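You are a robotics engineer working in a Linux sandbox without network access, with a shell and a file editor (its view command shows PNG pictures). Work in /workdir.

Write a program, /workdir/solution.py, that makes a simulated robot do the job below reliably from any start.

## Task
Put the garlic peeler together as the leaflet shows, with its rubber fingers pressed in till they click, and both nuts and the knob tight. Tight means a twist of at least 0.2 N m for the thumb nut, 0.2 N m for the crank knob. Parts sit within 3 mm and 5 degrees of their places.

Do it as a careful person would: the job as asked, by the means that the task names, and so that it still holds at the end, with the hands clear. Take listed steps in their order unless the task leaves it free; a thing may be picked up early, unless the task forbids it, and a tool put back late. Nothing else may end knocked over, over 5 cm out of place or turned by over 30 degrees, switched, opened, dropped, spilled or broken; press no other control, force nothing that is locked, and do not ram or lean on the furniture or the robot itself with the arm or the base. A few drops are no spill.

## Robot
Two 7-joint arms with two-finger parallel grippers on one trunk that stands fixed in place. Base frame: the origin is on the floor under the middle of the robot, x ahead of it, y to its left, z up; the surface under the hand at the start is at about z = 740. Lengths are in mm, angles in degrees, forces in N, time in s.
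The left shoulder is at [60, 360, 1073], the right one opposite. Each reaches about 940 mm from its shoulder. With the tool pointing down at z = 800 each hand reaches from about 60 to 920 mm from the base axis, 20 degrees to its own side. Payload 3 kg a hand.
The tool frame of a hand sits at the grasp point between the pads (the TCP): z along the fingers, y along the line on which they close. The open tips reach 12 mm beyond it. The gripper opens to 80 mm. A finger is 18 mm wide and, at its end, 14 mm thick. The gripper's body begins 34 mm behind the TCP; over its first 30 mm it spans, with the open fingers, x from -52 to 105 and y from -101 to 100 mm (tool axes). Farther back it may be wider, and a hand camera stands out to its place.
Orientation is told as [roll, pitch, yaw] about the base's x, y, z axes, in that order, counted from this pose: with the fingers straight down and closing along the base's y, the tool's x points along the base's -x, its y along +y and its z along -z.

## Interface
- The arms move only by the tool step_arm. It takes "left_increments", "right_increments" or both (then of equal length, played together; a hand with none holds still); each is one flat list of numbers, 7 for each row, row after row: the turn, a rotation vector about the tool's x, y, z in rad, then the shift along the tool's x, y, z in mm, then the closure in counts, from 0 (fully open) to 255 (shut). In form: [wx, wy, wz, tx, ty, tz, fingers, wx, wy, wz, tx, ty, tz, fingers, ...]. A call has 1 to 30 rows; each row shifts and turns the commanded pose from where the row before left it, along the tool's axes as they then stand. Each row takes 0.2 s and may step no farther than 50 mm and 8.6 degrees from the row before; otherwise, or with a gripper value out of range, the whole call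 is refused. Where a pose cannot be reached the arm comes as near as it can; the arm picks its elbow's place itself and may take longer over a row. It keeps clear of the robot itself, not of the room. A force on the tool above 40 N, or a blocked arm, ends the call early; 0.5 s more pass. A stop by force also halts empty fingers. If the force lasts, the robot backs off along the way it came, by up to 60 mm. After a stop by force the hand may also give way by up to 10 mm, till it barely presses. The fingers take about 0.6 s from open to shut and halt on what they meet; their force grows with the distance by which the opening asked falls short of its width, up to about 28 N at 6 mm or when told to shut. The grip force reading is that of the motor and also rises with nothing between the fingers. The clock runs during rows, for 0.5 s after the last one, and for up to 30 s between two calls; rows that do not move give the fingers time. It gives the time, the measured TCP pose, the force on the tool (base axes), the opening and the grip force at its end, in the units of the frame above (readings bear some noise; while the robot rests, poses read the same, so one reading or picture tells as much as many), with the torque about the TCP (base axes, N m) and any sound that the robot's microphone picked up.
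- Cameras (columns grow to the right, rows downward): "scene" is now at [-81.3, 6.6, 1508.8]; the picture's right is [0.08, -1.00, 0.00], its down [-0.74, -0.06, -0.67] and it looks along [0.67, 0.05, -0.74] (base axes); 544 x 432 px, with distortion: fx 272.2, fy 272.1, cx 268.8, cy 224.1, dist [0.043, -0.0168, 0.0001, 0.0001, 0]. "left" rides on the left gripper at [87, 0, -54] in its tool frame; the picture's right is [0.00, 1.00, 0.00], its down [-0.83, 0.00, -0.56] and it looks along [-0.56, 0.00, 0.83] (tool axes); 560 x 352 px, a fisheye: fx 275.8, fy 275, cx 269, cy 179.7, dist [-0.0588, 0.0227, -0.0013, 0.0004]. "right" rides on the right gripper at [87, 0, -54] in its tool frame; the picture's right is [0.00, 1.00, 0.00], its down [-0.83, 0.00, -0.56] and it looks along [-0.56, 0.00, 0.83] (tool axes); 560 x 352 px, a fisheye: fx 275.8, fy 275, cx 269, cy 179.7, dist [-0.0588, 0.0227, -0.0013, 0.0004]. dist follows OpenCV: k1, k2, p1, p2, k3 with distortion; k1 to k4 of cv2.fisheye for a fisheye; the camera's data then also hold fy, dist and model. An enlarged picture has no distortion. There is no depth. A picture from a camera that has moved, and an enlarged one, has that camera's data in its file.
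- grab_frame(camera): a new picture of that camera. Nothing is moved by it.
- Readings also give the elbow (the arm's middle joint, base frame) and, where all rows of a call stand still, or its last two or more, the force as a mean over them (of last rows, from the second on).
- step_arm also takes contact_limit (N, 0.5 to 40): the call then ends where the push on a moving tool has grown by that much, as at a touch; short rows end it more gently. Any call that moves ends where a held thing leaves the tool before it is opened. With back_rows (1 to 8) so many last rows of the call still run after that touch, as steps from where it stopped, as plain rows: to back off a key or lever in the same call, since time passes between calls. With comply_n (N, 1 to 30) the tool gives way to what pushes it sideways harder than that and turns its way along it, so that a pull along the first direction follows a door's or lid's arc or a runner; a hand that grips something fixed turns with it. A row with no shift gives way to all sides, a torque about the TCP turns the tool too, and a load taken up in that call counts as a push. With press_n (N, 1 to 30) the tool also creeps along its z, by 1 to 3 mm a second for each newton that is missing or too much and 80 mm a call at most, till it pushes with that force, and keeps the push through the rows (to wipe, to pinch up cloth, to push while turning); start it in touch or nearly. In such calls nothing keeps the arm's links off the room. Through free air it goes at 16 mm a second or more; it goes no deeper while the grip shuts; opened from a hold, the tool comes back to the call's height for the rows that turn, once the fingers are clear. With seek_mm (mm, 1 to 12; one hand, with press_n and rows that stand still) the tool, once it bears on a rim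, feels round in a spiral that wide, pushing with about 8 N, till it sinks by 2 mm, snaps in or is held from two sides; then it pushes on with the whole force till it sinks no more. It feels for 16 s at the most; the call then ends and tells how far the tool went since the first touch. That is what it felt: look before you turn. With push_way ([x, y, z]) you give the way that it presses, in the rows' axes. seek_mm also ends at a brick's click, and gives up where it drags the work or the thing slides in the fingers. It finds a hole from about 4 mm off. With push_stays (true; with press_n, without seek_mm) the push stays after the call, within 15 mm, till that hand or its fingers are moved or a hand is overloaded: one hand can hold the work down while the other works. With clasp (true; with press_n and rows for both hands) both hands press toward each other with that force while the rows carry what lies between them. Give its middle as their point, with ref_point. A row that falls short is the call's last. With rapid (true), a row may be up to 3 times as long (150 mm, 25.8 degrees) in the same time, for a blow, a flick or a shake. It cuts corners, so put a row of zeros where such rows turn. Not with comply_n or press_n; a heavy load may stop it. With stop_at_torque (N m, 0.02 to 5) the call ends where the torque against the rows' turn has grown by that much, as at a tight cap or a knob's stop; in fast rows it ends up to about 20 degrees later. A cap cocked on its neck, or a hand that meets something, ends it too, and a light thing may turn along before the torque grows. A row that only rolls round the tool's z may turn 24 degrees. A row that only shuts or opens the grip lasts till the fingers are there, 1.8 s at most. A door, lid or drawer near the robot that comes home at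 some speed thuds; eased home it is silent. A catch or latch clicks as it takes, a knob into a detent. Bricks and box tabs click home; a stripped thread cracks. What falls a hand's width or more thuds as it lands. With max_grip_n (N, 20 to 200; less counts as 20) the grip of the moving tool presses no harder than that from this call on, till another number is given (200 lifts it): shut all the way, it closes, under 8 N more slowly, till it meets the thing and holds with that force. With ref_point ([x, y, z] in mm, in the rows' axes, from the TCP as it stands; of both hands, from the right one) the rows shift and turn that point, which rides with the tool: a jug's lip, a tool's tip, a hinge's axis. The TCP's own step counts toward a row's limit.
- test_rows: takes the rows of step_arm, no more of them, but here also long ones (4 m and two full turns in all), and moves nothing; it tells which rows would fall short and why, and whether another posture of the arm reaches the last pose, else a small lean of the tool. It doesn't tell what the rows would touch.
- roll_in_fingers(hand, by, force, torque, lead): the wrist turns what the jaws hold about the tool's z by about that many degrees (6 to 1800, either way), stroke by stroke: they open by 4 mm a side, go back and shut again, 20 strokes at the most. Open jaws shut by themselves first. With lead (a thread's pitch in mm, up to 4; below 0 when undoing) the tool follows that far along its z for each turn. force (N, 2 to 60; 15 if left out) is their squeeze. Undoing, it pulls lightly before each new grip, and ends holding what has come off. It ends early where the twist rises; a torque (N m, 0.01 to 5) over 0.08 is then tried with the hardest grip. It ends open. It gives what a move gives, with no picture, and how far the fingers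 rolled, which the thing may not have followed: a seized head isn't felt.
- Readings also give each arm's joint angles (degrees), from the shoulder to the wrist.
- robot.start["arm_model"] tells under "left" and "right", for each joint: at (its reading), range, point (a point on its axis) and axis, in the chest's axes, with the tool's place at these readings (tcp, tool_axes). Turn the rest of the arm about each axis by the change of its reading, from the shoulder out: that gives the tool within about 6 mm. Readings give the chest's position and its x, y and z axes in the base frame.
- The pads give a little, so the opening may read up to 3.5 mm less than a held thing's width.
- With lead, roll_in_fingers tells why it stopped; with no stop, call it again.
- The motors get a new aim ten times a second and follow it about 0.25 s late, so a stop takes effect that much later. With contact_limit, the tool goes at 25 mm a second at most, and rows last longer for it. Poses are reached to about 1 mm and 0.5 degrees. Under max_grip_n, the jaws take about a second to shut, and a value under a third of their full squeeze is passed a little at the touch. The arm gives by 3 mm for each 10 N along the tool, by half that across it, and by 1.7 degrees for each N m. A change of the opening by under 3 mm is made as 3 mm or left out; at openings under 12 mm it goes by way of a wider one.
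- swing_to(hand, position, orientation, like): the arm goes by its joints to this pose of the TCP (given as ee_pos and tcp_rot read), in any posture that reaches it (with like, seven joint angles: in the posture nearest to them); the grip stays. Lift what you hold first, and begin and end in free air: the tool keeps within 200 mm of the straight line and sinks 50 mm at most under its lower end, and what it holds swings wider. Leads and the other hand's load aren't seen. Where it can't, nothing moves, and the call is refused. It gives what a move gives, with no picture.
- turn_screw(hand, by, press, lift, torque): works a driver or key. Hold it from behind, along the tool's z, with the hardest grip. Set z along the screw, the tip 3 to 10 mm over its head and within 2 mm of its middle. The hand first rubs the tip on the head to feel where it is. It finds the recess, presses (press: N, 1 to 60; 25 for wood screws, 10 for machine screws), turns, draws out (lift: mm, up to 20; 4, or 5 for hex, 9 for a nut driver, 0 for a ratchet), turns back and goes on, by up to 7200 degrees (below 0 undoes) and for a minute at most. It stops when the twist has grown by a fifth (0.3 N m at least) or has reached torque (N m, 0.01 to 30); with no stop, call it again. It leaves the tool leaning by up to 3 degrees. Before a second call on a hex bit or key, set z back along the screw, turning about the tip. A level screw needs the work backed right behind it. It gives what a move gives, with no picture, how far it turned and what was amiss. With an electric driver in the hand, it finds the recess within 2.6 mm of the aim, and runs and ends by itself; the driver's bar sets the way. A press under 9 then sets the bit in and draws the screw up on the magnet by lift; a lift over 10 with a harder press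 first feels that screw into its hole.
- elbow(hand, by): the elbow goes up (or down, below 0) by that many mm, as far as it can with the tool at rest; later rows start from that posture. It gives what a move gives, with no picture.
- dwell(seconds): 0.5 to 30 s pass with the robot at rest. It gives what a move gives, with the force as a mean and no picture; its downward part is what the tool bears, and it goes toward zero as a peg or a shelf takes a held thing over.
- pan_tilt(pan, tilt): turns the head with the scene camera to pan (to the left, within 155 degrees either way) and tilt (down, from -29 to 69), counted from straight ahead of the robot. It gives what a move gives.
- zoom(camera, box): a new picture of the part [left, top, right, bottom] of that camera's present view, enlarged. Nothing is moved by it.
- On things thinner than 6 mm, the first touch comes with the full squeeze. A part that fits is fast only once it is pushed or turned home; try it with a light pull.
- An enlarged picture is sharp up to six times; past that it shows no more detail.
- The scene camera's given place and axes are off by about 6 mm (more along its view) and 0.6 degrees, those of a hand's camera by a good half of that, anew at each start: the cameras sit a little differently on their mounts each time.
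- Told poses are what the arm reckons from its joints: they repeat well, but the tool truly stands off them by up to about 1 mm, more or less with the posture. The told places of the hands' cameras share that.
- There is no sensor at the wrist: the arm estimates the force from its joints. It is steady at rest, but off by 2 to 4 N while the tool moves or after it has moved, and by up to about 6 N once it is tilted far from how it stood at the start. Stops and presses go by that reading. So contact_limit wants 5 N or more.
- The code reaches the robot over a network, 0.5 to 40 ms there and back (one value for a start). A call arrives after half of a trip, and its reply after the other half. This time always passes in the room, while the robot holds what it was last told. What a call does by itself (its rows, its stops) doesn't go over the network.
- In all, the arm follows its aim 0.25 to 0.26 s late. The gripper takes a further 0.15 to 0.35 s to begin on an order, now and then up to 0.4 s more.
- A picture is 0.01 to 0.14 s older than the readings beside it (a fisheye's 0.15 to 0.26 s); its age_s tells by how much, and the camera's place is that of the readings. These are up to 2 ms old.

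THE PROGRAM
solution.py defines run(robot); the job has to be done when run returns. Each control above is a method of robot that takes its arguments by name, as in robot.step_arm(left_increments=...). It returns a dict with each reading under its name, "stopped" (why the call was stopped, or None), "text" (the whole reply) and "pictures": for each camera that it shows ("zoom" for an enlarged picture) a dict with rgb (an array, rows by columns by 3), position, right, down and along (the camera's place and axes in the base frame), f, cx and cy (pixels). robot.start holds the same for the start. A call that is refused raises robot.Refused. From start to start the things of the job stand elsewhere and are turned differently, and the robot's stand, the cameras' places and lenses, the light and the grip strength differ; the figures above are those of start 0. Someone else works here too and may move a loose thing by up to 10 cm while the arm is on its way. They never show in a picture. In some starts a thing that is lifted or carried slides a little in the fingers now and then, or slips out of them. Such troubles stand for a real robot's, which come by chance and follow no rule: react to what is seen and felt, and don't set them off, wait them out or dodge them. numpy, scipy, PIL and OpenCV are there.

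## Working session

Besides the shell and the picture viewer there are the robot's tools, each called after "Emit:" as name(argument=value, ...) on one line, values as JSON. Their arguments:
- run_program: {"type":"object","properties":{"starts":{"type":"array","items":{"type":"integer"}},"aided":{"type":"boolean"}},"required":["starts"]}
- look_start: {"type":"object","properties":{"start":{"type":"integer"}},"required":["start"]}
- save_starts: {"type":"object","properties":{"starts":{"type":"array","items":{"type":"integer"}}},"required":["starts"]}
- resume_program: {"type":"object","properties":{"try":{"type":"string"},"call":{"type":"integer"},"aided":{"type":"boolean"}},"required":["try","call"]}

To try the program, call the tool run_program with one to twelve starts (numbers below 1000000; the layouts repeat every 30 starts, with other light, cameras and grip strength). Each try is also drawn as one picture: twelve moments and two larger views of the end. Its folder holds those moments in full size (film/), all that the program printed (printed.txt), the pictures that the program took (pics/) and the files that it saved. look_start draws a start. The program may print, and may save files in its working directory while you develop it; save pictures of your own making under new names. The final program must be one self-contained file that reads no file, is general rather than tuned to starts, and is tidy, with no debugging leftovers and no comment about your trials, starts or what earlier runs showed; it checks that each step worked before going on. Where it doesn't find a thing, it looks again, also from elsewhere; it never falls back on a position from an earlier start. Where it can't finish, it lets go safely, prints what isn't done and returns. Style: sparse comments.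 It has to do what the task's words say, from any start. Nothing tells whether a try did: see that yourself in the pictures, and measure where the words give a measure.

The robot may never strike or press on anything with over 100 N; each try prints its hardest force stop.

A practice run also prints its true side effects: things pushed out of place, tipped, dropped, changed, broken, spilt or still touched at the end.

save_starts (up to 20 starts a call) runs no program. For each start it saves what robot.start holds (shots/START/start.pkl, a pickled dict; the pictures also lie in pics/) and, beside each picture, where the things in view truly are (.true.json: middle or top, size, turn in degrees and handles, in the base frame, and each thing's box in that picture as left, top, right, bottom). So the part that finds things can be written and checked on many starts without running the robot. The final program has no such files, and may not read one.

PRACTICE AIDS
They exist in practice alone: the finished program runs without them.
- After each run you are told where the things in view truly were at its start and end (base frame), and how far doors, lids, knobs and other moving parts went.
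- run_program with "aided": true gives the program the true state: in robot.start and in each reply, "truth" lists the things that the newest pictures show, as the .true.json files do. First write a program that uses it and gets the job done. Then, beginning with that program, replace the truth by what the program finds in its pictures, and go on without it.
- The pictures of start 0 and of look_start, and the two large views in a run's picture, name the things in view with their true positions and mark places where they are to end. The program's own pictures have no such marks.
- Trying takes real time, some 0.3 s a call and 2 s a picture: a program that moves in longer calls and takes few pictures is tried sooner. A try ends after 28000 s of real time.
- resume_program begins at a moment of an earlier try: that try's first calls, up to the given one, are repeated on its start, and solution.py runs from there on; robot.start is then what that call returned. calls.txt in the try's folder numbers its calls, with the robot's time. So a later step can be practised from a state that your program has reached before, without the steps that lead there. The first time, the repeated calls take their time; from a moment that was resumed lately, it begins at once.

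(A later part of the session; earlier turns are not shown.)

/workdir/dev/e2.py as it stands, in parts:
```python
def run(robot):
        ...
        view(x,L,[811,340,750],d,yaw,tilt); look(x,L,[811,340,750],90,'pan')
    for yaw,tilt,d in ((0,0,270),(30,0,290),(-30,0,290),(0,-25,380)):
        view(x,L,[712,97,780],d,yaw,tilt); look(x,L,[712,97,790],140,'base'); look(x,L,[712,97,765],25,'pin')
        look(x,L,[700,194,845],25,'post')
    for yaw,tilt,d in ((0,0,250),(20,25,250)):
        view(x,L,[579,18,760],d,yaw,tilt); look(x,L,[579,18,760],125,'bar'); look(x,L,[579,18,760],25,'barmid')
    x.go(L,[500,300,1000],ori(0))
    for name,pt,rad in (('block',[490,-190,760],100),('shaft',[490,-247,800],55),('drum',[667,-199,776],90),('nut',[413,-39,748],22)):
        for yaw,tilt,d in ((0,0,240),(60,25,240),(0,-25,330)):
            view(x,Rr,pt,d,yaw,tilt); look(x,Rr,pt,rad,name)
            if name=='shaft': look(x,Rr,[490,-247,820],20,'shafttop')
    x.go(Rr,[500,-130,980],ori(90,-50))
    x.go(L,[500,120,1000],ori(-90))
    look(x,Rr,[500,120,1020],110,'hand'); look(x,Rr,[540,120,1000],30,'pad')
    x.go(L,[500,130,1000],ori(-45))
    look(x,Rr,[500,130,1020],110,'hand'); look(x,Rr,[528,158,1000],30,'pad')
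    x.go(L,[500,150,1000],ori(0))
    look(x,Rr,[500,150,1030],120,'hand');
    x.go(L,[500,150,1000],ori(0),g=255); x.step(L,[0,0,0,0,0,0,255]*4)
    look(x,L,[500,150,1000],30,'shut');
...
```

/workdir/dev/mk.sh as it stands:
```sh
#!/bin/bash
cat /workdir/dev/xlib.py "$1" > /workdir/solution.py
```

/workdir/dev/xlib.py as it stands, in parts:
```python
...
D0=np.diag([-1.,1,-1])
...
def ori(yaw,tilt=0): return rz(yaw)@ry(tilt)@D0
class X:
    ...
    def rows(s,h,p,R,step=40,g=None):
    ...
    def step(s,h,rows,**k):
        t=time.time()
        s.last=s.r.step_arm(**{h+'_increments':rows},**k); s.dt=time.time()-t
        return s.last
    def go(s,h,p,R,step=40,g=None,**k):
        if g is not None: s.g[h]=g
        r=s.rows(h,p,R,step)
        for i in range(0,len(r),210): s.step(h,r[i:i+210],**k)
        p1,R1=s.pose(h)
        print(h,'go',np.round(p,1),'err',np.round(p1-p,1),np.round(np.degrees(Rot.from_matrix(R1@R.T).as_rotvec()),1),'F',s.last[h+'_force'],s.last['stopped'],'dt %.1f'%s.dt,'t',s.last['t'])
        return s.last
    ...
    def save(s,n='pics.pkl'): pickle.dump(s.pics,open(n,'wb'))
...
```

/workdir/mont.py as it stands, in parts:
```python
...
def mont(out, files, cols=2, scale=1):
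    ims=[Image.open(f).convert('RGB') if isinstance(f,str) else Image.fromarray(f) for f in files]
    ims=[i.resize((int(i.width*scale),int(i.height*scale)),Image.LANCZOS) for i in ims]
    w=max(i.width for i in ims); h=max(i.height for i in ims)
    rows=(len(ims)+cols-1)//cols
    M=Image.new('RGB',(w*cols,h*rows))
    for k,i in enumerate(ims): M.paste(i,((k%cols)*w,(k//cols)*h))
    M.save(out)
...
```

View /workdir/v/a.png

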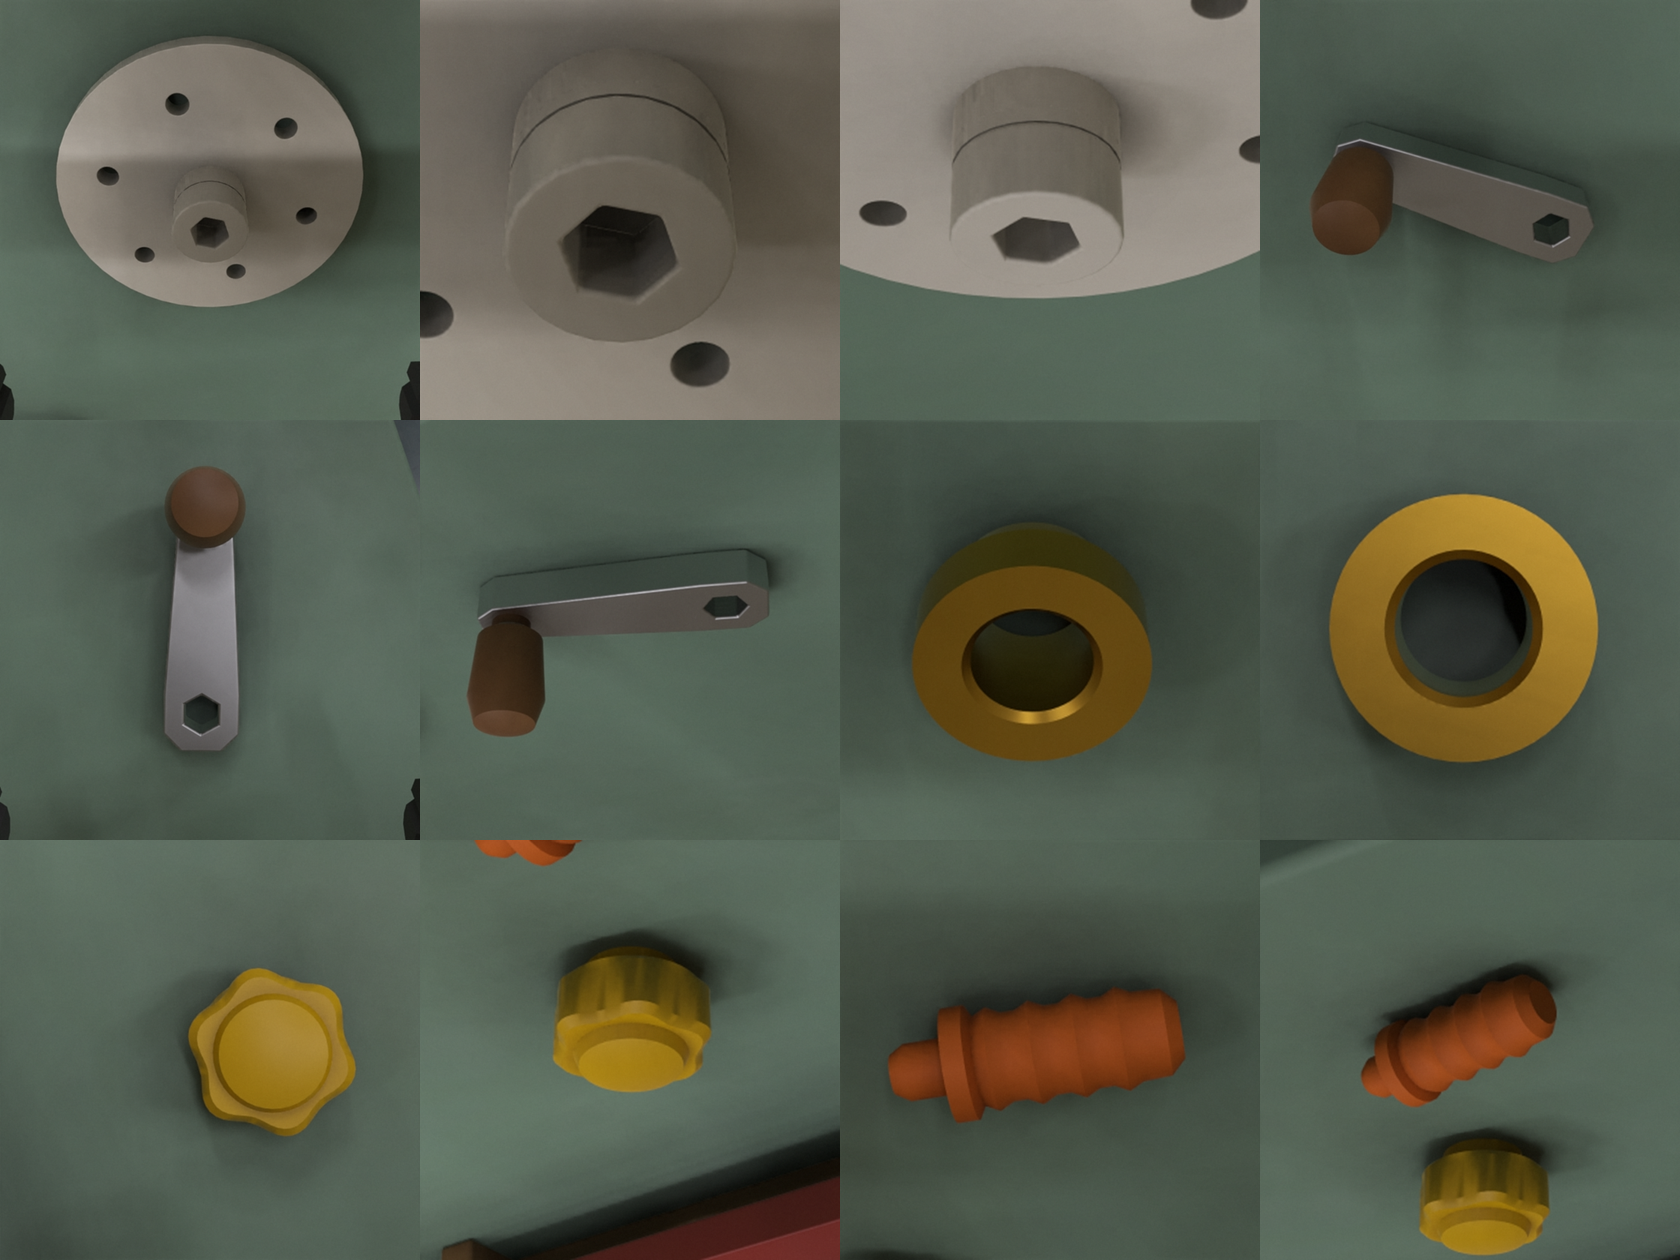

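View /workdir/v/b.png

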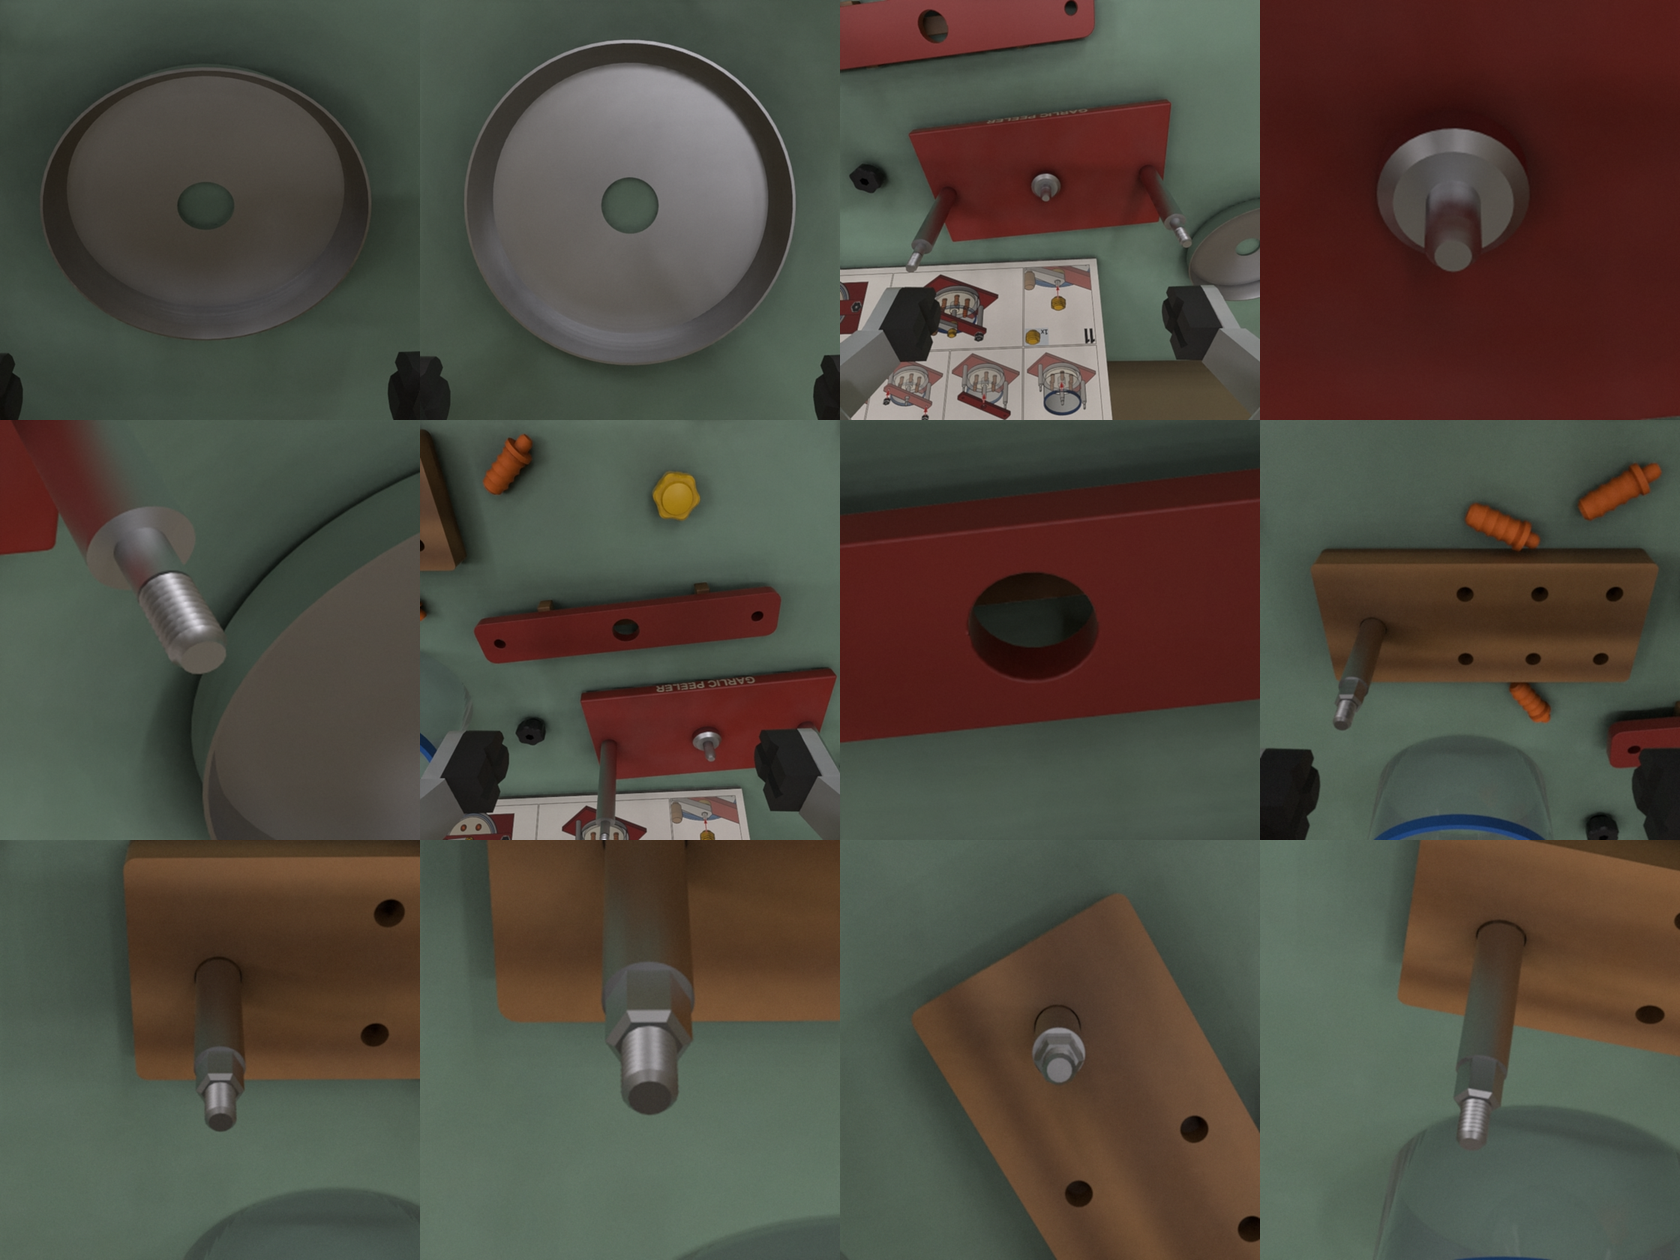

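View /workdir/v/c.png

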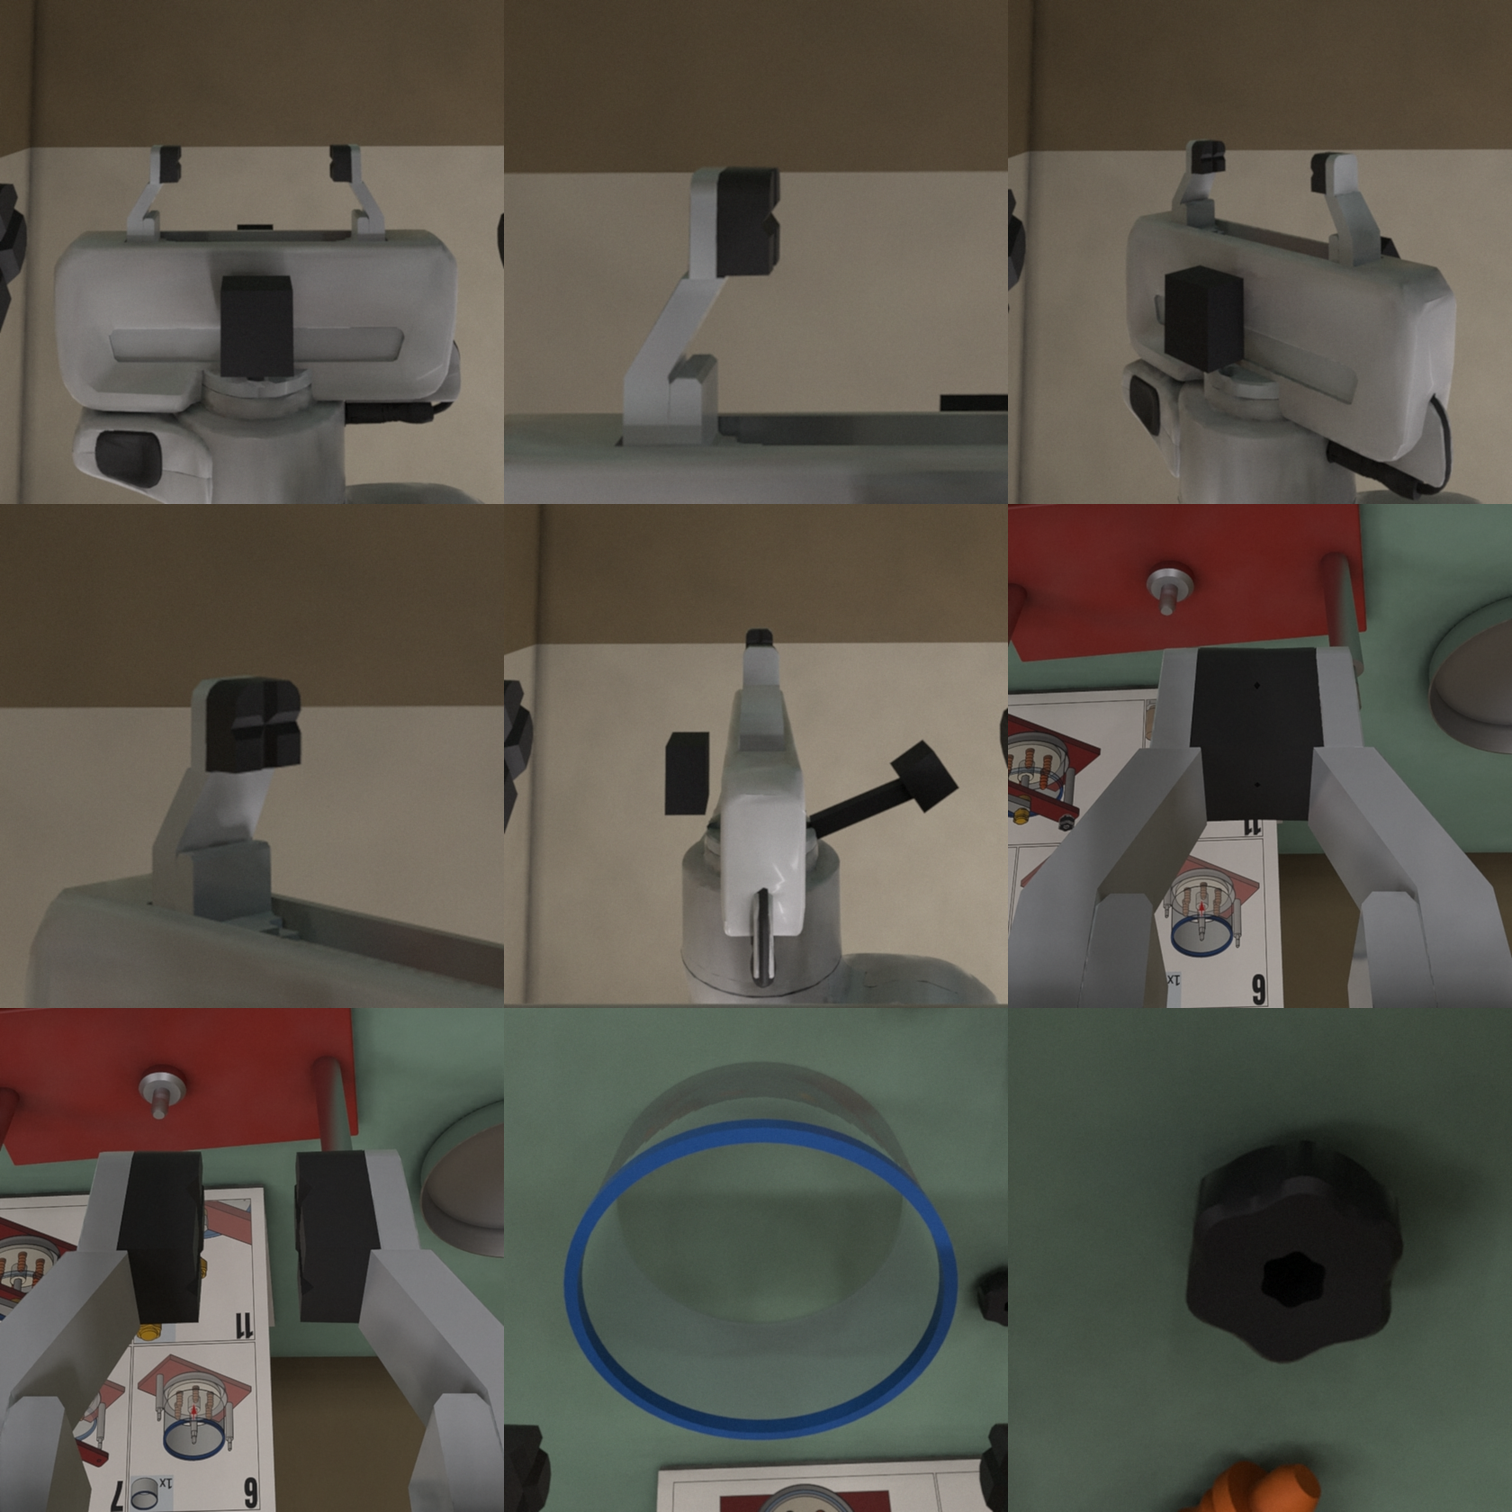

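```bash
cd /workdir; cat > dev/vis0.py <<'E'
import numpy as np, cv2, pickle
from scipy.spatial.transform import Rotation as Rot
from scipy.optimize import least_squares
CAL={'left':np.zeros(6),'right':np.zeros(6),'scene':np.zeros(6)}
class View:
    def __init__(s,pic):
        s.rgb=pic['rgb']; s.cam=pic['cam']
        s.img=cv2.GaussianBlur(np.log(pic['rgb'].astype(np.float32)+12),(0,0),1.0)
        s.R0=np.column_stack([pic['right'],pic['down'],pic['along']]); s.p0=np.array(pic['position'],float)
        s.f=pic['f']; s.c=np.array([pic['cx'],pic['cy']])
    def pose(s,cal=None):
        cal=CAL[s.cam] if cal is None else cal
        return s.p0+s.R0@cal[:3], s.R0@Rot.from_rotvec(np.radians(cal[3:6])).as_matrix()
    def proj(s,P,cal=None):
        p,R=s.pose(cal); v=(np.asarray(P,float)-p)@R
        return s.f*v[...,:2]/v[...,2:]+s.c
    def ray(s,uv):
        p,R=s.pose(); uv=np.asarray(uv,float)
        d=np.concatenate([(uv-s.c)/s.f,np.ones(uv.shape[:-1]+(1,))],-1)@R.T
        return p,d
    def onz(s,uv,z):
        p,d=s.ray(uv); return p+d*((z-p[2])/d[...,2:])
    def ortho(s,c,half,res):
        g=np.arange(-half,half,res); X,Y=np.meshgrid(g,g)
        P=np.stack([c[0]-Y,c[1]-X,0*X+c[2]],-1); uv=s.proj(P).astype(np.float32)
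        return cv2.remap(s.rgb,uv[...,0],uv[...,1],cv2.INTER_LINEAR)
def circle(c,r,n=40,a0=0,a1=360):
    a=np.radians(np.linspace(a0,a1,n,endpoint=False))
    return np.array(c)+r*np.stack([np.cos(a),np.sin(a),0*a],1), np.stack([-np.sin(a),np.cos(a),0*a],1)
def seg(a,b,n=8):
    a=np.array(a,float);b=np.array(b,float);t=np.linspace(.15,.85,n)[:,None]
    return a+t*(b-a),np.tile((b-a)/np.linalg.norm(b-a),(n,1))
def hexa(c,af,yaw):
    v=[np.array(c)+af/np.sqrt(3)*np.array([np.cos(a),np.sin(a),0]) for a in np.radians(yaw+60*np.arange(7))]
    return cat([seg(v[i],v[i+1]) for i in range(6)])
def cat(L): return np.concatenate([l[0] for l in L]),np.concatenate([l[1] for l in L])
def edges(v,P,T,rng,cal=None):
    u=v.proj(P,cal); t=v.proj(P+.1*T,cal)-u; t/=np.linalg.norm(t,axis=1)[:,None]; n=np.stack([t[:,1],-t[:,0]],1)
    s=np.arange(-rng-1,rng+1.01,.5); q=(u[:,None]+s[None,:,None]*n[:,None]).astype(np.float32)
    pr=cv2.remap(v.img,q[...,0],q[...,1],cv2.INTER_LINEAR,borderMode=cv2.BORDER_REPLICATE)
    g=np.linalg.norm(pr[:,2:]-pr[:,:-2],axis=2); k=np.argmax(g[:,1:-1]*np.exp(-.5*(s[2:-2]/rng)**2),1)+1; i=np.arange(len(k))
    a,b,c=g[i,k-1],g[i,k],g[i,k+1]; d=np.clip(.5*(a-c)/np.minimum(a-2*b+c,-1e-9),-1,1)
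    H,W=v.img.shape[:2]
    ok=(b>.015)&(u[:,0]>2)&(u[:,1]>2)&(u[:,0]<W-3)&(u[:,1]<H-3)
    return u+(s[k+1]+.5*d)[:,None]*n,n,ok
def fit(views,model,x0,rngs=(20,12,6,3,2),calf=None,prior=None,verbose=True):
    x=np.array(x0,float)
    cf=(lambda x,v:None) if calf is None else calf
    for rng in rngs:
        E=[edges(v,*model(x,v),rng,cf(x,v)) for v in views]
        def res(x):
            r=[((v.proj(model(x,v)[0],cf(x,v))-e)*n).sum(1)[ok] for v,(e,n,ok) in zip(views,E)]
            if prior is not None: r.append(prior(x))
            return np.concatenate(r)
        x=least_squares(res,x,loss='cauchy',f_scale=max(.5,rng/5)).x
    if verbose: print(np.round(x,2),'med px %.2f'%np.median(np.abs(res(x))))
    return x
def draw(v,P,cal=None):
    im=v.rgb.copy()
    for u in v.proj(P,cal): cv2.circle(im,(int(u[0]*8),int(u[1]*8)),8,(255,0,255),-1,cv2.LINE_AA,3)
    return im
E
cat > /tmp/a.py <<'E'
import sys; sys.path[:0]=['/workdir','/workdir/dev']
from vis0 import *; from mont import mont
np.set_printoptions(suppress=True,linewidth=150)
P=pickle.load(open('runs/004_start0/pics.pkl','rb')); V=[View(p) for p in P]
def blobs(v,z,c,rad):
    g=cv2.GaussianBlur(v.rgb.astype(np.float32).sum(2),(0,0),1); bg=cv2.morphologyEx(g,cv2.MORPH_CLOSE,np.ones((55,55)))
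    n,l,st,ce=cv2.connectedComponentsWithStats((g<.62*bg).astype(np.uint8))
    out=[]
    for i in range(1,n):
        if 100<st[i,4]<1800 and st[i,4]>.65*st[i,2]*st[i,3]:
            w=v.onz(ce[i],z)
            if rad[0]<np.linalg.norm(w[:2]-c)<rad[1]: out.append((ce[i],w))
    return out
rv=[V[i] for i in (0,2,4,6,8)]
B=[blobs(v,750,np.array([472,275]),(33,52)) for v in rv]; print([len(b) for b in B])
def holes(x): 
    a=np.radians(x[3]+60*np.arange(6)); return np.stack([x[0]+x[4]*np.cos(a),x[1]+x[4]*np.sin(a),x[2]+0*a],1)
x0=np.array([472,275,750,-104,42,0,0,0,0,0,0.]); H=holes(x0)
def res(x):
    return np.concatenate([v.proj(holes(x)[np.argmin(np.linalg.norm(H-w,axis=1))],x[5:])-u for v,b in zip(rv,B) for u,w in b])
r=least_squares(res,x0); print(r.x.round(2),np.abs(r.fun).mean())
def m(x,v): return cat([circle(h,x[11],16) for h in holes(x)]+[circle(x[:3],x[12],80)])
x=fit(rv,m,list(r.x)+[4,61],(8,4,2),calf=lambda x,v:x[5:11]); CAL['left']=x[5:11]
for v in rv: fit([v],lambda y,v:m(np.r_[y[:4],x[4:]],v),x[:4],(4,2))
hv=[V[i] for i in (1,3,5,7,9)]
for v in hv: fit([v],lambda y,v:cat([circle([y[0],y[1],774.5],y[2]),hexa([y[0],y[1],774.5],y[3],y[4])]),[x[0],x[1],13,12,-104],(15,8,4,2))
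bv=[V[i] for i in (41,42,43,46)]
for v in bv: print([w.round(1)[:2].tolist() for u,w in blobs(v,758,np.array([490,-150]),(0,70))])
pickle.dump(CAL,open('dev/cal0.pkl','wb'))
E
python3 /tmp/a.py
```

```text
[6, 6, 6, 6, 6]
[ 472.1   275.83  749.41 -102.43   38.87  -12.25    0.4     8.79   -0.03    3.72   -0.53] 2.4519356146543987
[ 472.23  275.32  749.35 -101.43   40.71   -7.89    0.63   -0.44   -0.02    2.25   -1.29    4.17   60.51] med px 0.76
[ 472.52  275.61  747.72 -101.46] med px 0.60
[ 472.43  275.18  748.97 -101.67] med px 0.52
[ 472.73  276.29  749.82 -101.31] med px 0.38
[ 472.29  275.22  749.76 -102.52] med px 0.46
[ 472.21  275.29  749.38 -101.13] med px 0.11
[ 474.07  274.73   13.31   11.31 -117.77] med px 1.19
[ 471.55  275.1    13.71   12.51 -101.78] med px 0.43
[ 473.34  275.88   13.76   12.56 -101.74] med px 0.43
[ 472.72  273.81   13.77   12.58 -102.  ] med px 0.41
[ 471.81  275.34   13.86   12.41 -101.15] med px 0.40
[[469.4, -193.2], [469.3, -153.6], [469.3, -114.1], [513.1, -193.0], [513.0, -153.5], [513.0, -113.9]]
[[467.2, -195.3], [510.8, -195.1], [467.1, -155.9], [510.6, -155.7], [466.9, -116.4], [510.5, -116.3]]
[[469.0, -192.8], [469.1, -153.3], [469.0, -113.8], [512.9, -192.7], [513.0, -153.1], [513.0, -113.5]]
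[[466.6, -195.5], [510.3, -195.3], [466.9, -156.2]]
```

```bash
cd /workdir; cat > /tmp/b.py <<'E'
exec(open('/tmp/a.py').read().split("def m(x,v)")[0])
out=[];ims=[]
for v,hv,b in zip(rv,[V[i] for i in (1,3,5,7,9)],B):
    xr=np.array([472,275,749.5,-104,41.])
    r=least_squares(lambda c:np.concatenate([v.proj(holes(xr)[np.argmin(np.linalg.norm(H-w,axis=1))],c)-u for u,w in b]+[c*[.05,.05,.05,.3,.3,.3]]),np.zeros(6))
    def m(x,v): return cat([circle(h,x[7],16) for h in holes(np.r_[xr[:4],x[6]])]+[circle(xr[:3],61,80)])
    x=fit([v],m,list(r.x)+[41,4],(10,6,4,2,2),calf=lambda x,v:x[:6])
    ims.append(draw(v,m(x,v)[0],x[:6]))
mont('v/a.png',ims,3,1)
E
python3 /tmp/b.py
```

```text
[6, 6, 6, 6, 6]
[ 472.1   275.83  749.41 -102.43   38.87  -12.25    0.4     8.79   -0.03    3.72   -0.53] 2.4519356146543987
[-0.26  2.86 -4.52  0.44 -0.05  0.47 41.09  4.21] med px 0.12
[ 0.09 -0.13 -2.66 -0.31 -0.08  0.38 41.08  4.23] med px 0.10
[ 0.79  0.3  -3.18  0.28 -0.09  0.69 41.07  4.22] med px 0.10
[-0.54  0.18 -2.14 -0.04  0.26  0.28 41.11  4.23] med px 0.09
[ 2.31  0.61 -2.91 -0.02 -0.06  0.39 41.05  4.21] med px 0.11
```

View /workdir/v/a.png

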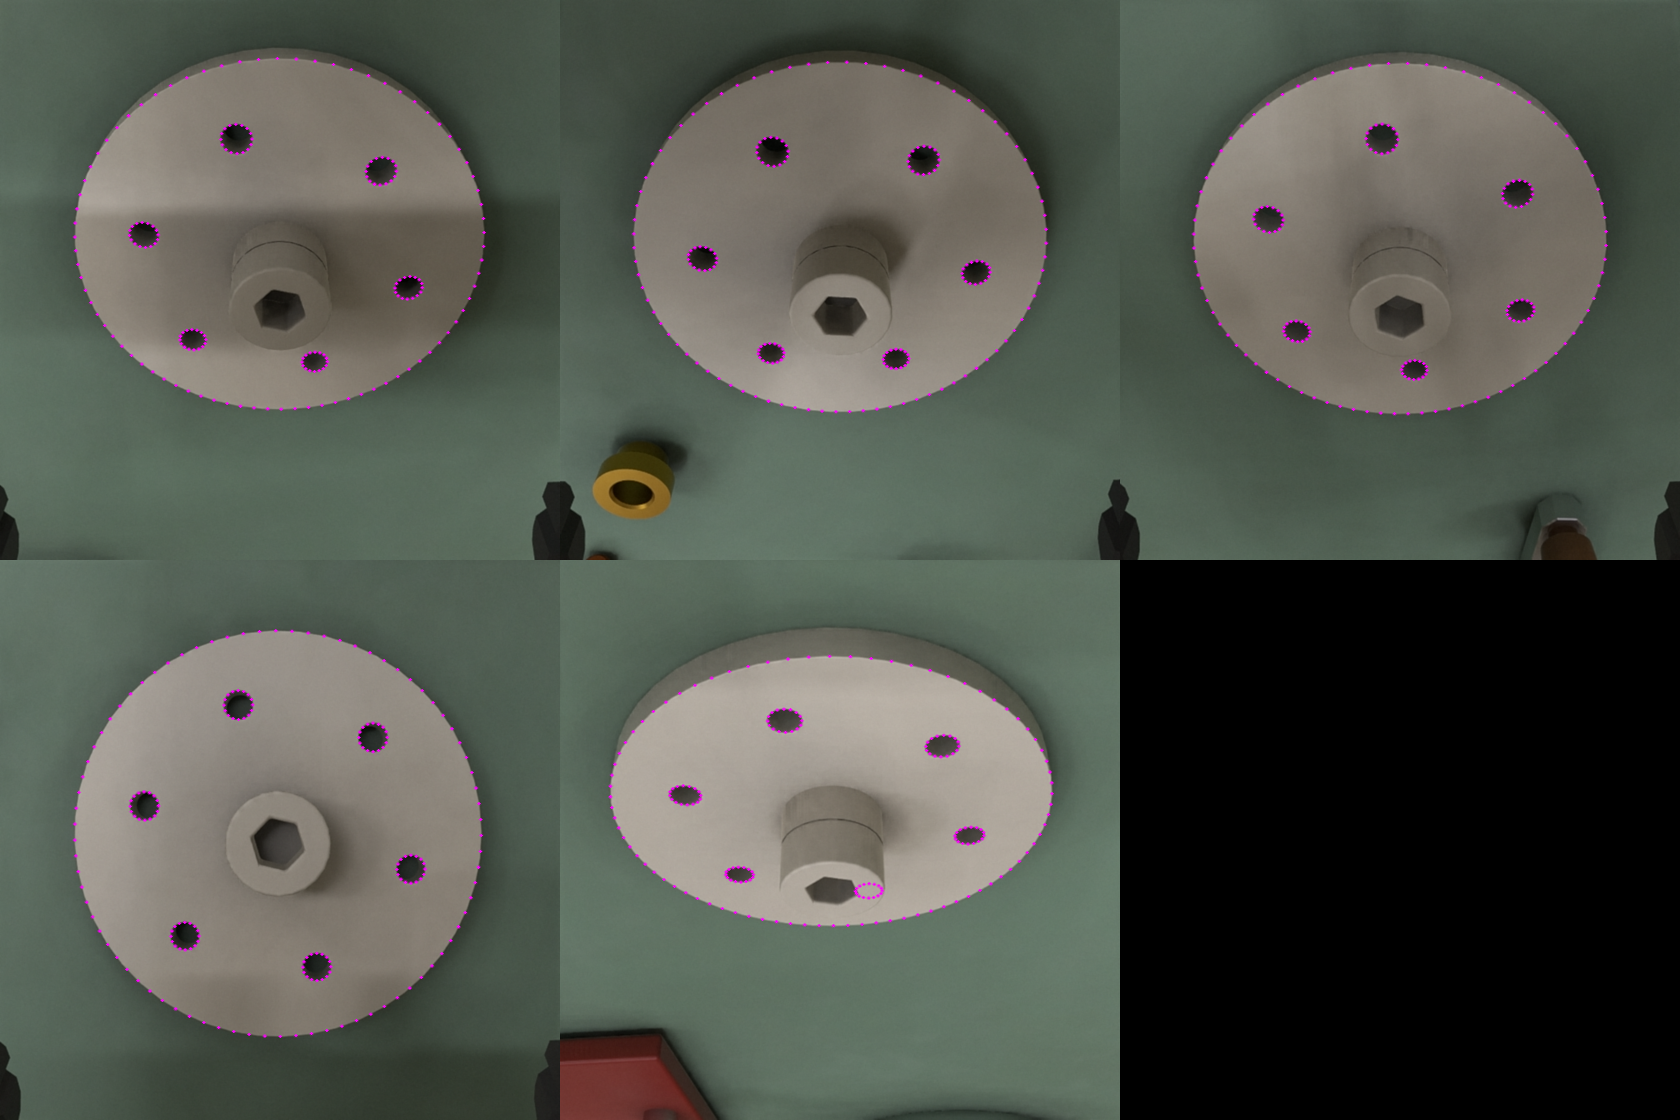

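```bash
cd /workdir; cat > /tmp/b.py <<'E'
exec(open('/tmp/a.py').read().split("def m(x,v)")[0])
x0=np.array([472,275,749.5,-104,41.08,0,0,0,0,0,0.])
r=least_squares(lambda y:res(np.r_[y[:4],41.08,y[4:]]),np.delete(x0,4),loss='cauchy'); print(r.x.round(2))
def m(x,v): return cat([circle(h,4.22,16) for h in holes(np.r_[x[:4],41.08])]+[circle(x[:3],61,80)])
x=fit(rv,m,r.x,(8,4,3,3),calf=lambda x,v:x[4:10]); CAL['left']=x[4:10]
for v in rv: fit([v],m,x[:4],(6,4,2))
hv=[V[i] for i in (1,3,5,7,9)]
fit(hv,lambda y,v:cat([circle(y[:3],y[3]),hexa(y[:3],y[4],y[5])]),[x[0],x[1],774.5,13.7,12.5,-104],(15,8,4,2))
bv=[V[i] for i in (41,42,43,46,44,48)]
def bh(x): 
    R=Rot.from_euler('z',x[3],degrees=True).as_matrix()
    return np.array([x[:3]+R@[a*x[4]/2,b*x[5],0] for a in(-1,1) for b in (-1,0,1)])
B=[blobs(v,758,np.array([490,-150]),(0,70)) for v in bv]
x0=np.array([490,-155,758,0,44,40,0,0,0,0,0,0.]); H=bh(x0)
r=least_squares(lambda x:np.concatenate([v.proj(bh(x)[np.argmin(np.linalg.norm(H-w,axis=1))],x[6:])-u for v,b in zip(bv,B) for u,w in b]+[x[6:]*.1]),x0,loss='cauchy'); print(r.x.round(2),np.median(np.abs(r.fun)))
x=fit(bv,lambda x,v:cat([circle(h,x[12],16) for h in bh(x)]),list(r.x)+[4.3],(6,4,3),calf=lambda x,v:x[6:12],prior=lambda x:x[6:12]*.3); CAL['right']=x[6:12]
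pickle.dump(CAL,open('dev/cal0.pkl','wb'))
E
python3 /tmp/b.py
```

```text
[6, 6, 6, 6, 6]
[ 472.1   275.83  749.41 -102.43   38.87  -12.25    0.4     8.79   -0.03    3.72   -0.53] 2.4519356146543987
[ 472.28  275.87  749.25 -100.27   -8.74   -0.7    -2.5    -0.33    2.58   -2.4 ]
[ 472.22  275.9   749.73 -100.84   -8.66   -1.     -2.35   -0.41    2.53   -1.8 ] med px 0.83
[ 472.    275.9   748.03 -100.88] med px 0.66
[ 472.5   275.74  749.31 -101.02] med px 0.50
[ 472.27  275.9   750.14 -100.7 ] med px 0.54
[ 472.09  275.64  749.98 -102.04] med px 0.50
[ 471.86  275.88  749.74 -100.36] med px 0.47
[ 472.73  275.96  774.08   13.89   12.69 -100.82] med px 0.88
[ 492.03 -156.09  759.06   -0.31   43.91   39.81   -1.64    1.17   -2.69    0.02   -0.28    0.41] 0.16687146657338303
[ 491.95 -156.06  759.17   -0.24   43.8    39.81   -1.41    1.08   -2.75   -0.     -0.33    0.3     4.38] med px 0.24
```

```bash
cd /workdir; python3 - <<'E'
s=open('dev/xlib.py').read()
s=s.replace("r=s.rows(h,p,R,step)\n","r=s.rows(h,p,R,step)+[0,0,0,0,0,0,s.g[h]]*3\n")
open('dev/xlib.py','w').write(s)
s=open('dev/e2.py').read()
i=s.index("    x.go(Rr,[500,-130,980]")
s=s[:i]+'''    x.go(Rr,[550,-100,900],ori(0))
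    p0,R0=x.pose(Rr); cp=p0.copy()
    rng=np.random.default_rng(0); log=[]
    for k in range(40):
        d=rng.normal(size=3)*[.3,1,3,15][k//10]; d=np.clip(d,-25,25)
        x.step(Rr,[0,0,0]+[float(v) for v in D0@d]+[0]+[0]*21); cp+=d
        p,R=x.pose(Rr); print(np.round(d,1),np.round(p-cp,1),x.last['right_tcp_rot'],x.last['right_force'])
    x.save()
'''
s=s.replace("(0,-25,330)","(-40,-15,330)")
open('dev/e3.py','w').write(s)
E
dev/mk.sh dev/e3.py
```

```text
(no output)
```

Emit:
run_program(starts=[0])

```text
start 0: the program ran to its end; ended at 180 s after 137 calls; force stops 0; side effects: none; picture: runs/005_start0/film.png
truly, at the start (base frame, mm): peeler base middle [712.0, 97.0, 798.0], turned -83.0 degrees; skin pan middle [811.0, 340.0, 751.0], turned -99.0 degrees; peeler rotor middle [472.0, 275.0, 757.0], turned -104.0 degrees; drive shaft middle [490.0, -247.0, 790.0], turned -90.0 degrees; peeling drum middle [667.0, -199.0, 776.0], turned -91.0 degrees; bearing bar middle [579.0, 18.0, 757.0], turned -83.0 degrees; brass bush middle [433.0, 160.0, 749.0], turned 70.0 degrees; peeler crank middle [467.0, 447.0, 764.0], turned -112.0 degrees; rubber finger middle [439.0, -323.0, 747.0], turned 146.0 degrees; rubber finger middle [436.0, -175.0, 747.0], turned -114.0 degrees; rubber finger middle [417.0, -119.0, 747.0], turned -59.0 degrees; rubber finger middle [430.0, 75.0, 747.0], turned 100.0 degrees; rubber finger middle [468.0, -51.0, 747.0], turned -46.0 degrees; rubber finger middle [559.0, -151.0, 747.0], turned -143.0 degrees; thumb nut middle [413.0, -39.0, 748.0], turned 113.0 degrees; thumb nut middle [709.0, -78.0, 748.0], turned 127.0 degrees
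truly, at the end (base frame, mm): peeler base middle [712.0, 97.0, 798.0], turned -83.0 degrees; skin pan middle [811.0, 340.0, 751.0], turned -99.0 degrees; peeler rotor middle [472.0, 275.0, 757.0], turned -104.0 degrees; drive shaft middle [490.0, -247.0, 790.0], turned -90.0 degrees; peeling drum middle [667.0, -199.0, 776.0], turned -91.0 degrees; bearing bar middle [579.0, 18.0, 757.0], turned -83.0 degrees; brass bush middle [433.0, 160.0, 749.0], turned 70.0 degrees; peeler crank middle [467.0, 447.0, 764.0], turned -112.0 degrees; rubber finger middle [439.0, -323.0, 747.0], turned 146.0 degrees; rubber finger middle [436.0, -175.0, 747.0], turned -114.0 degrees; rubber finger middle [417.0, -119.0, 747.0], turned -59.0 degrees; rubber finger middle [430.0, 75.0, 747.0], turned 100.0 degrees; rubber finger middle [468.0, -51.0, 747.0], turned -46.0 degrees; rubber finger middle [559.0, -151.0, 747.0], turned -143.0 degrees; thumb nut middle [413.0, -39.0, 748.0], turned 113.0 degrees; thumb nut middle [709.0, -78.0, 748.0], turned 127.0 degrees
.1] [0.1, 0.1, -0.2] [0.7, -0.5, 2.2]
[-0.7 -0.1 -0.4] [-0.4  0.1 -0.7] [0.1, 0.1, -0.2] [-0.2, 0.0, 1.9]
[-0.2 -0.2 -0.1] [-0.2  0.2 -0.6] [0.1, 0.1, -0.2] [-0.3, -0.1, 1.9]
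[ 0.1  0.3 -0. ] [-0.3 -0.1 -0.6] [0.1, 0.1, -0.2] [-0.4, -0.1, 1.9]
[ 0.4 -0.2  0.1] [-0.7  0.1 -0.7] [0.1, 0.1, -0.2] [-0.3, 0.1, 1.9]
[ 0.3  0.  -0.2] [ 0.2  0.2 -0.5] [0.1, 0.1, -0.2] [0.2, -0.4, 2.0]
[-0.3 -0.1  0.1] [ 0.5  0.2 -0.5] [0.1, 0.1, -0.2] [0.3, -0.5, 2.1]
[-1.  -0.2 -0.2] [-0.3  0.1 -0.5] [0.1, 0.1, -0.2] [0.6, -1.1, 1.5]
[0.5 0.2 0.4] [-0.8 -0.1 -0.8] [0.1, 0.1, -0.2] [0.6, -1.0, 1.5]
[-0.7 -0.1  0.8] [-0.1  0.1 -0.8] [0.1, 0.1, -0.2] [0.6, -1.9, -0.2]
[ 1.5 -1.3  1.5] [-0.6  0.2 -0.2] [0.1, 0.1, -0.2] [0.5, -0.8, 0.1]
[1.3 0.8 0.3] [-0.2 -0.2 -0.2] [0.1, 0.1, -0.2] [-0.5, -0.9, -0.7]
[-0.3  1.5  2. ] [-0.1 -0.2 -0.1] [0.1, 0.1, -0.2] [0.4, -1.1, 0.0]
[1.8 1.3 0.4] [-0.4  0.2 -0.5] [0.1, 0.1, -0.2] [1.0, -1.8, -0.6]
[-1.2 -0.   0.7] [-0.1  0.2  0. ] [0.1, 0.1, -0.2] [0.2, -0.6, -0.4]
[-1.3  0.4  0.4] [-0.3  0.6 -0.7] [0.1, 0.1, -0.2] [1.1, -0.3, 0.5]
[ 0.7 -1.2 -0.7] [ 0.   0.5 -0.1] [0.1, 0.1, -0.2] [0.1, 0.0, 0.1]
[-1.3 -3.5  5.2] [-0.1  0.1 -0.5] [0.1, 0.1, -0.2] [1.0, 0.8, -0.4]
[-1.5  1.  -0.8] [-0.5  0.4 -1. ] [0.1, 0.1, -0.2] [0.7, -0.2, 0.7]
[4.8 4.  1.9] [-0.1  0.4 -0.1] [0.1, 0.1, -0.2] [-1.3, -1.2, 1.0]
[-6.6  0.2  2.1] [ 0.4  0.7 -0. ] [0.1, 0.1, -0.2] [1.0, -0.2, 0.1]
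[ 3.  -1.9  5.5] [-0.8  0.2 -0.1] [0.1, 0.1, -0.2] [0.6, -0.3, -0.6]
[-4.  -2.   2.8] [-0.4  0.5 -0.8] [0.1, 0.1, -0.2] [0.9, -0.3, 0.0]
[0.1 6.  0.6] [-0.5 -0.   0. ] [0.1, 0.1, -0.2] [0.0, -0.4, 1.2]
[-1.9 -1.1 -3.3] [-0.4  0.3 -0. ] [0.1, 0.1, -0.2] [1.2, 0.5, 2.0]
[-3.8  1.9  1.7] [-0.   0.6 -0.1] [0.1, 0.1, -0.2] [1.6, -0.7, 0.5]
[ 3.9 -2.3  5.1] [-0.1  0.3 -0.2] [0.1, 0.1, -0.2] [0.5, 0.8, 0.8]
[-4.3 23.6 -6.5] [-0.2  0.4 -0.2] [0.1, 0.1, -0.2] [1.3, -2.1, 1.0]
[-11.    3.7  15.5] [-0.1 -0.1 -0.3] [0.1, 0.1, -0.2] [0.3, 0.0, -0.2]
[  2.4  -8.8 -20.1] [-0.5  0.3 -0.3] [0.1, 0.1, -0.2] [0.4, 0.6, 0.3]
[-21.    7.5  14.8] [-0.  -0.2 -0.5] [0.1, 0.1, -0.2] [1.2, 0.1, 2.0]
[ -2.5 -16.1  13.1] [-0.1  0.5 -0.5] [0.1, 0.1, -0.2] [-0.3, -0.6, 0.6]
[-19.2 -10.7   9.3] [-0.2 -0.2 -0.3] [0.1, 0.1, -0.2] [0.8, 0.3, -0.7]
[-25.    5.8  -8.7] [-0.3 -0.5 -0.4] [0.1, 0.1, -0.2] [1.1, -1.4, 1.4]
[ 1.6 -1.1  3. ] [ 0.2 -0.4 -0.2] [0.1, 0.1, -0.2] [-0.1, 0.0, 0.1]
[ 10.4 -11.4  21.3] [-0.3 -0.1 -0.3] [0.1, 0.1, -0.2] [-0.4, -0.8, -1.1]
[10.9 12.7 17.5] [-0.5 -0.1  0.1] [0.1, 0.1, -0.2] [0.7, -0.8, -0.3]
```

```bash
cd /workdir; sed -i 's/004_start0/005_start0/' /tmp/a.py; python3 /tmp/b.py
```

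```text
[6, 6, 6, 6, 6]
[ 471.99  275.28  749.5  -104.77   38.71   -6.83   -0.41    9.33   -0.02    2.28    1.48] 1.843592055526529
[ 471.98  275.25  749.23 -103.01   -1.82    0.01   -2.61    0.07    0.83   -0.23]
[ 472.    275.29  749.33 -103.     -1.66   -0.23   -2.6     0.03    0.78   -0.24] med px 0.32
[ 471.86  275.23  749.42 -103.03] med px 0.19
[ 472.08  275.16  749.22 -103.01] med px 0.17
[ 472.09  275.31  749.43 -103.04] med px 0.20
[ 471.94  275.6   749.27 -103.14] med px 0.18
[ 472.02  275.2   749.22 -102.86] med px 0.25
[ 472.03  275.2   773.89   13.87   12.73 -103.03] med px 0.84
[ 490.61 -153.81  762.52   -0.17   44.23   40.04    0.73    1.99   -7.9    -0.09   -0.31    0.19] 0.10167703576075837
[ 490.46 -153.7   762.69   -0.09   44.18   40.1     1.21    1.65   -8.21   -0.17   -0.4     0.1     4.44] med px 0.19
```

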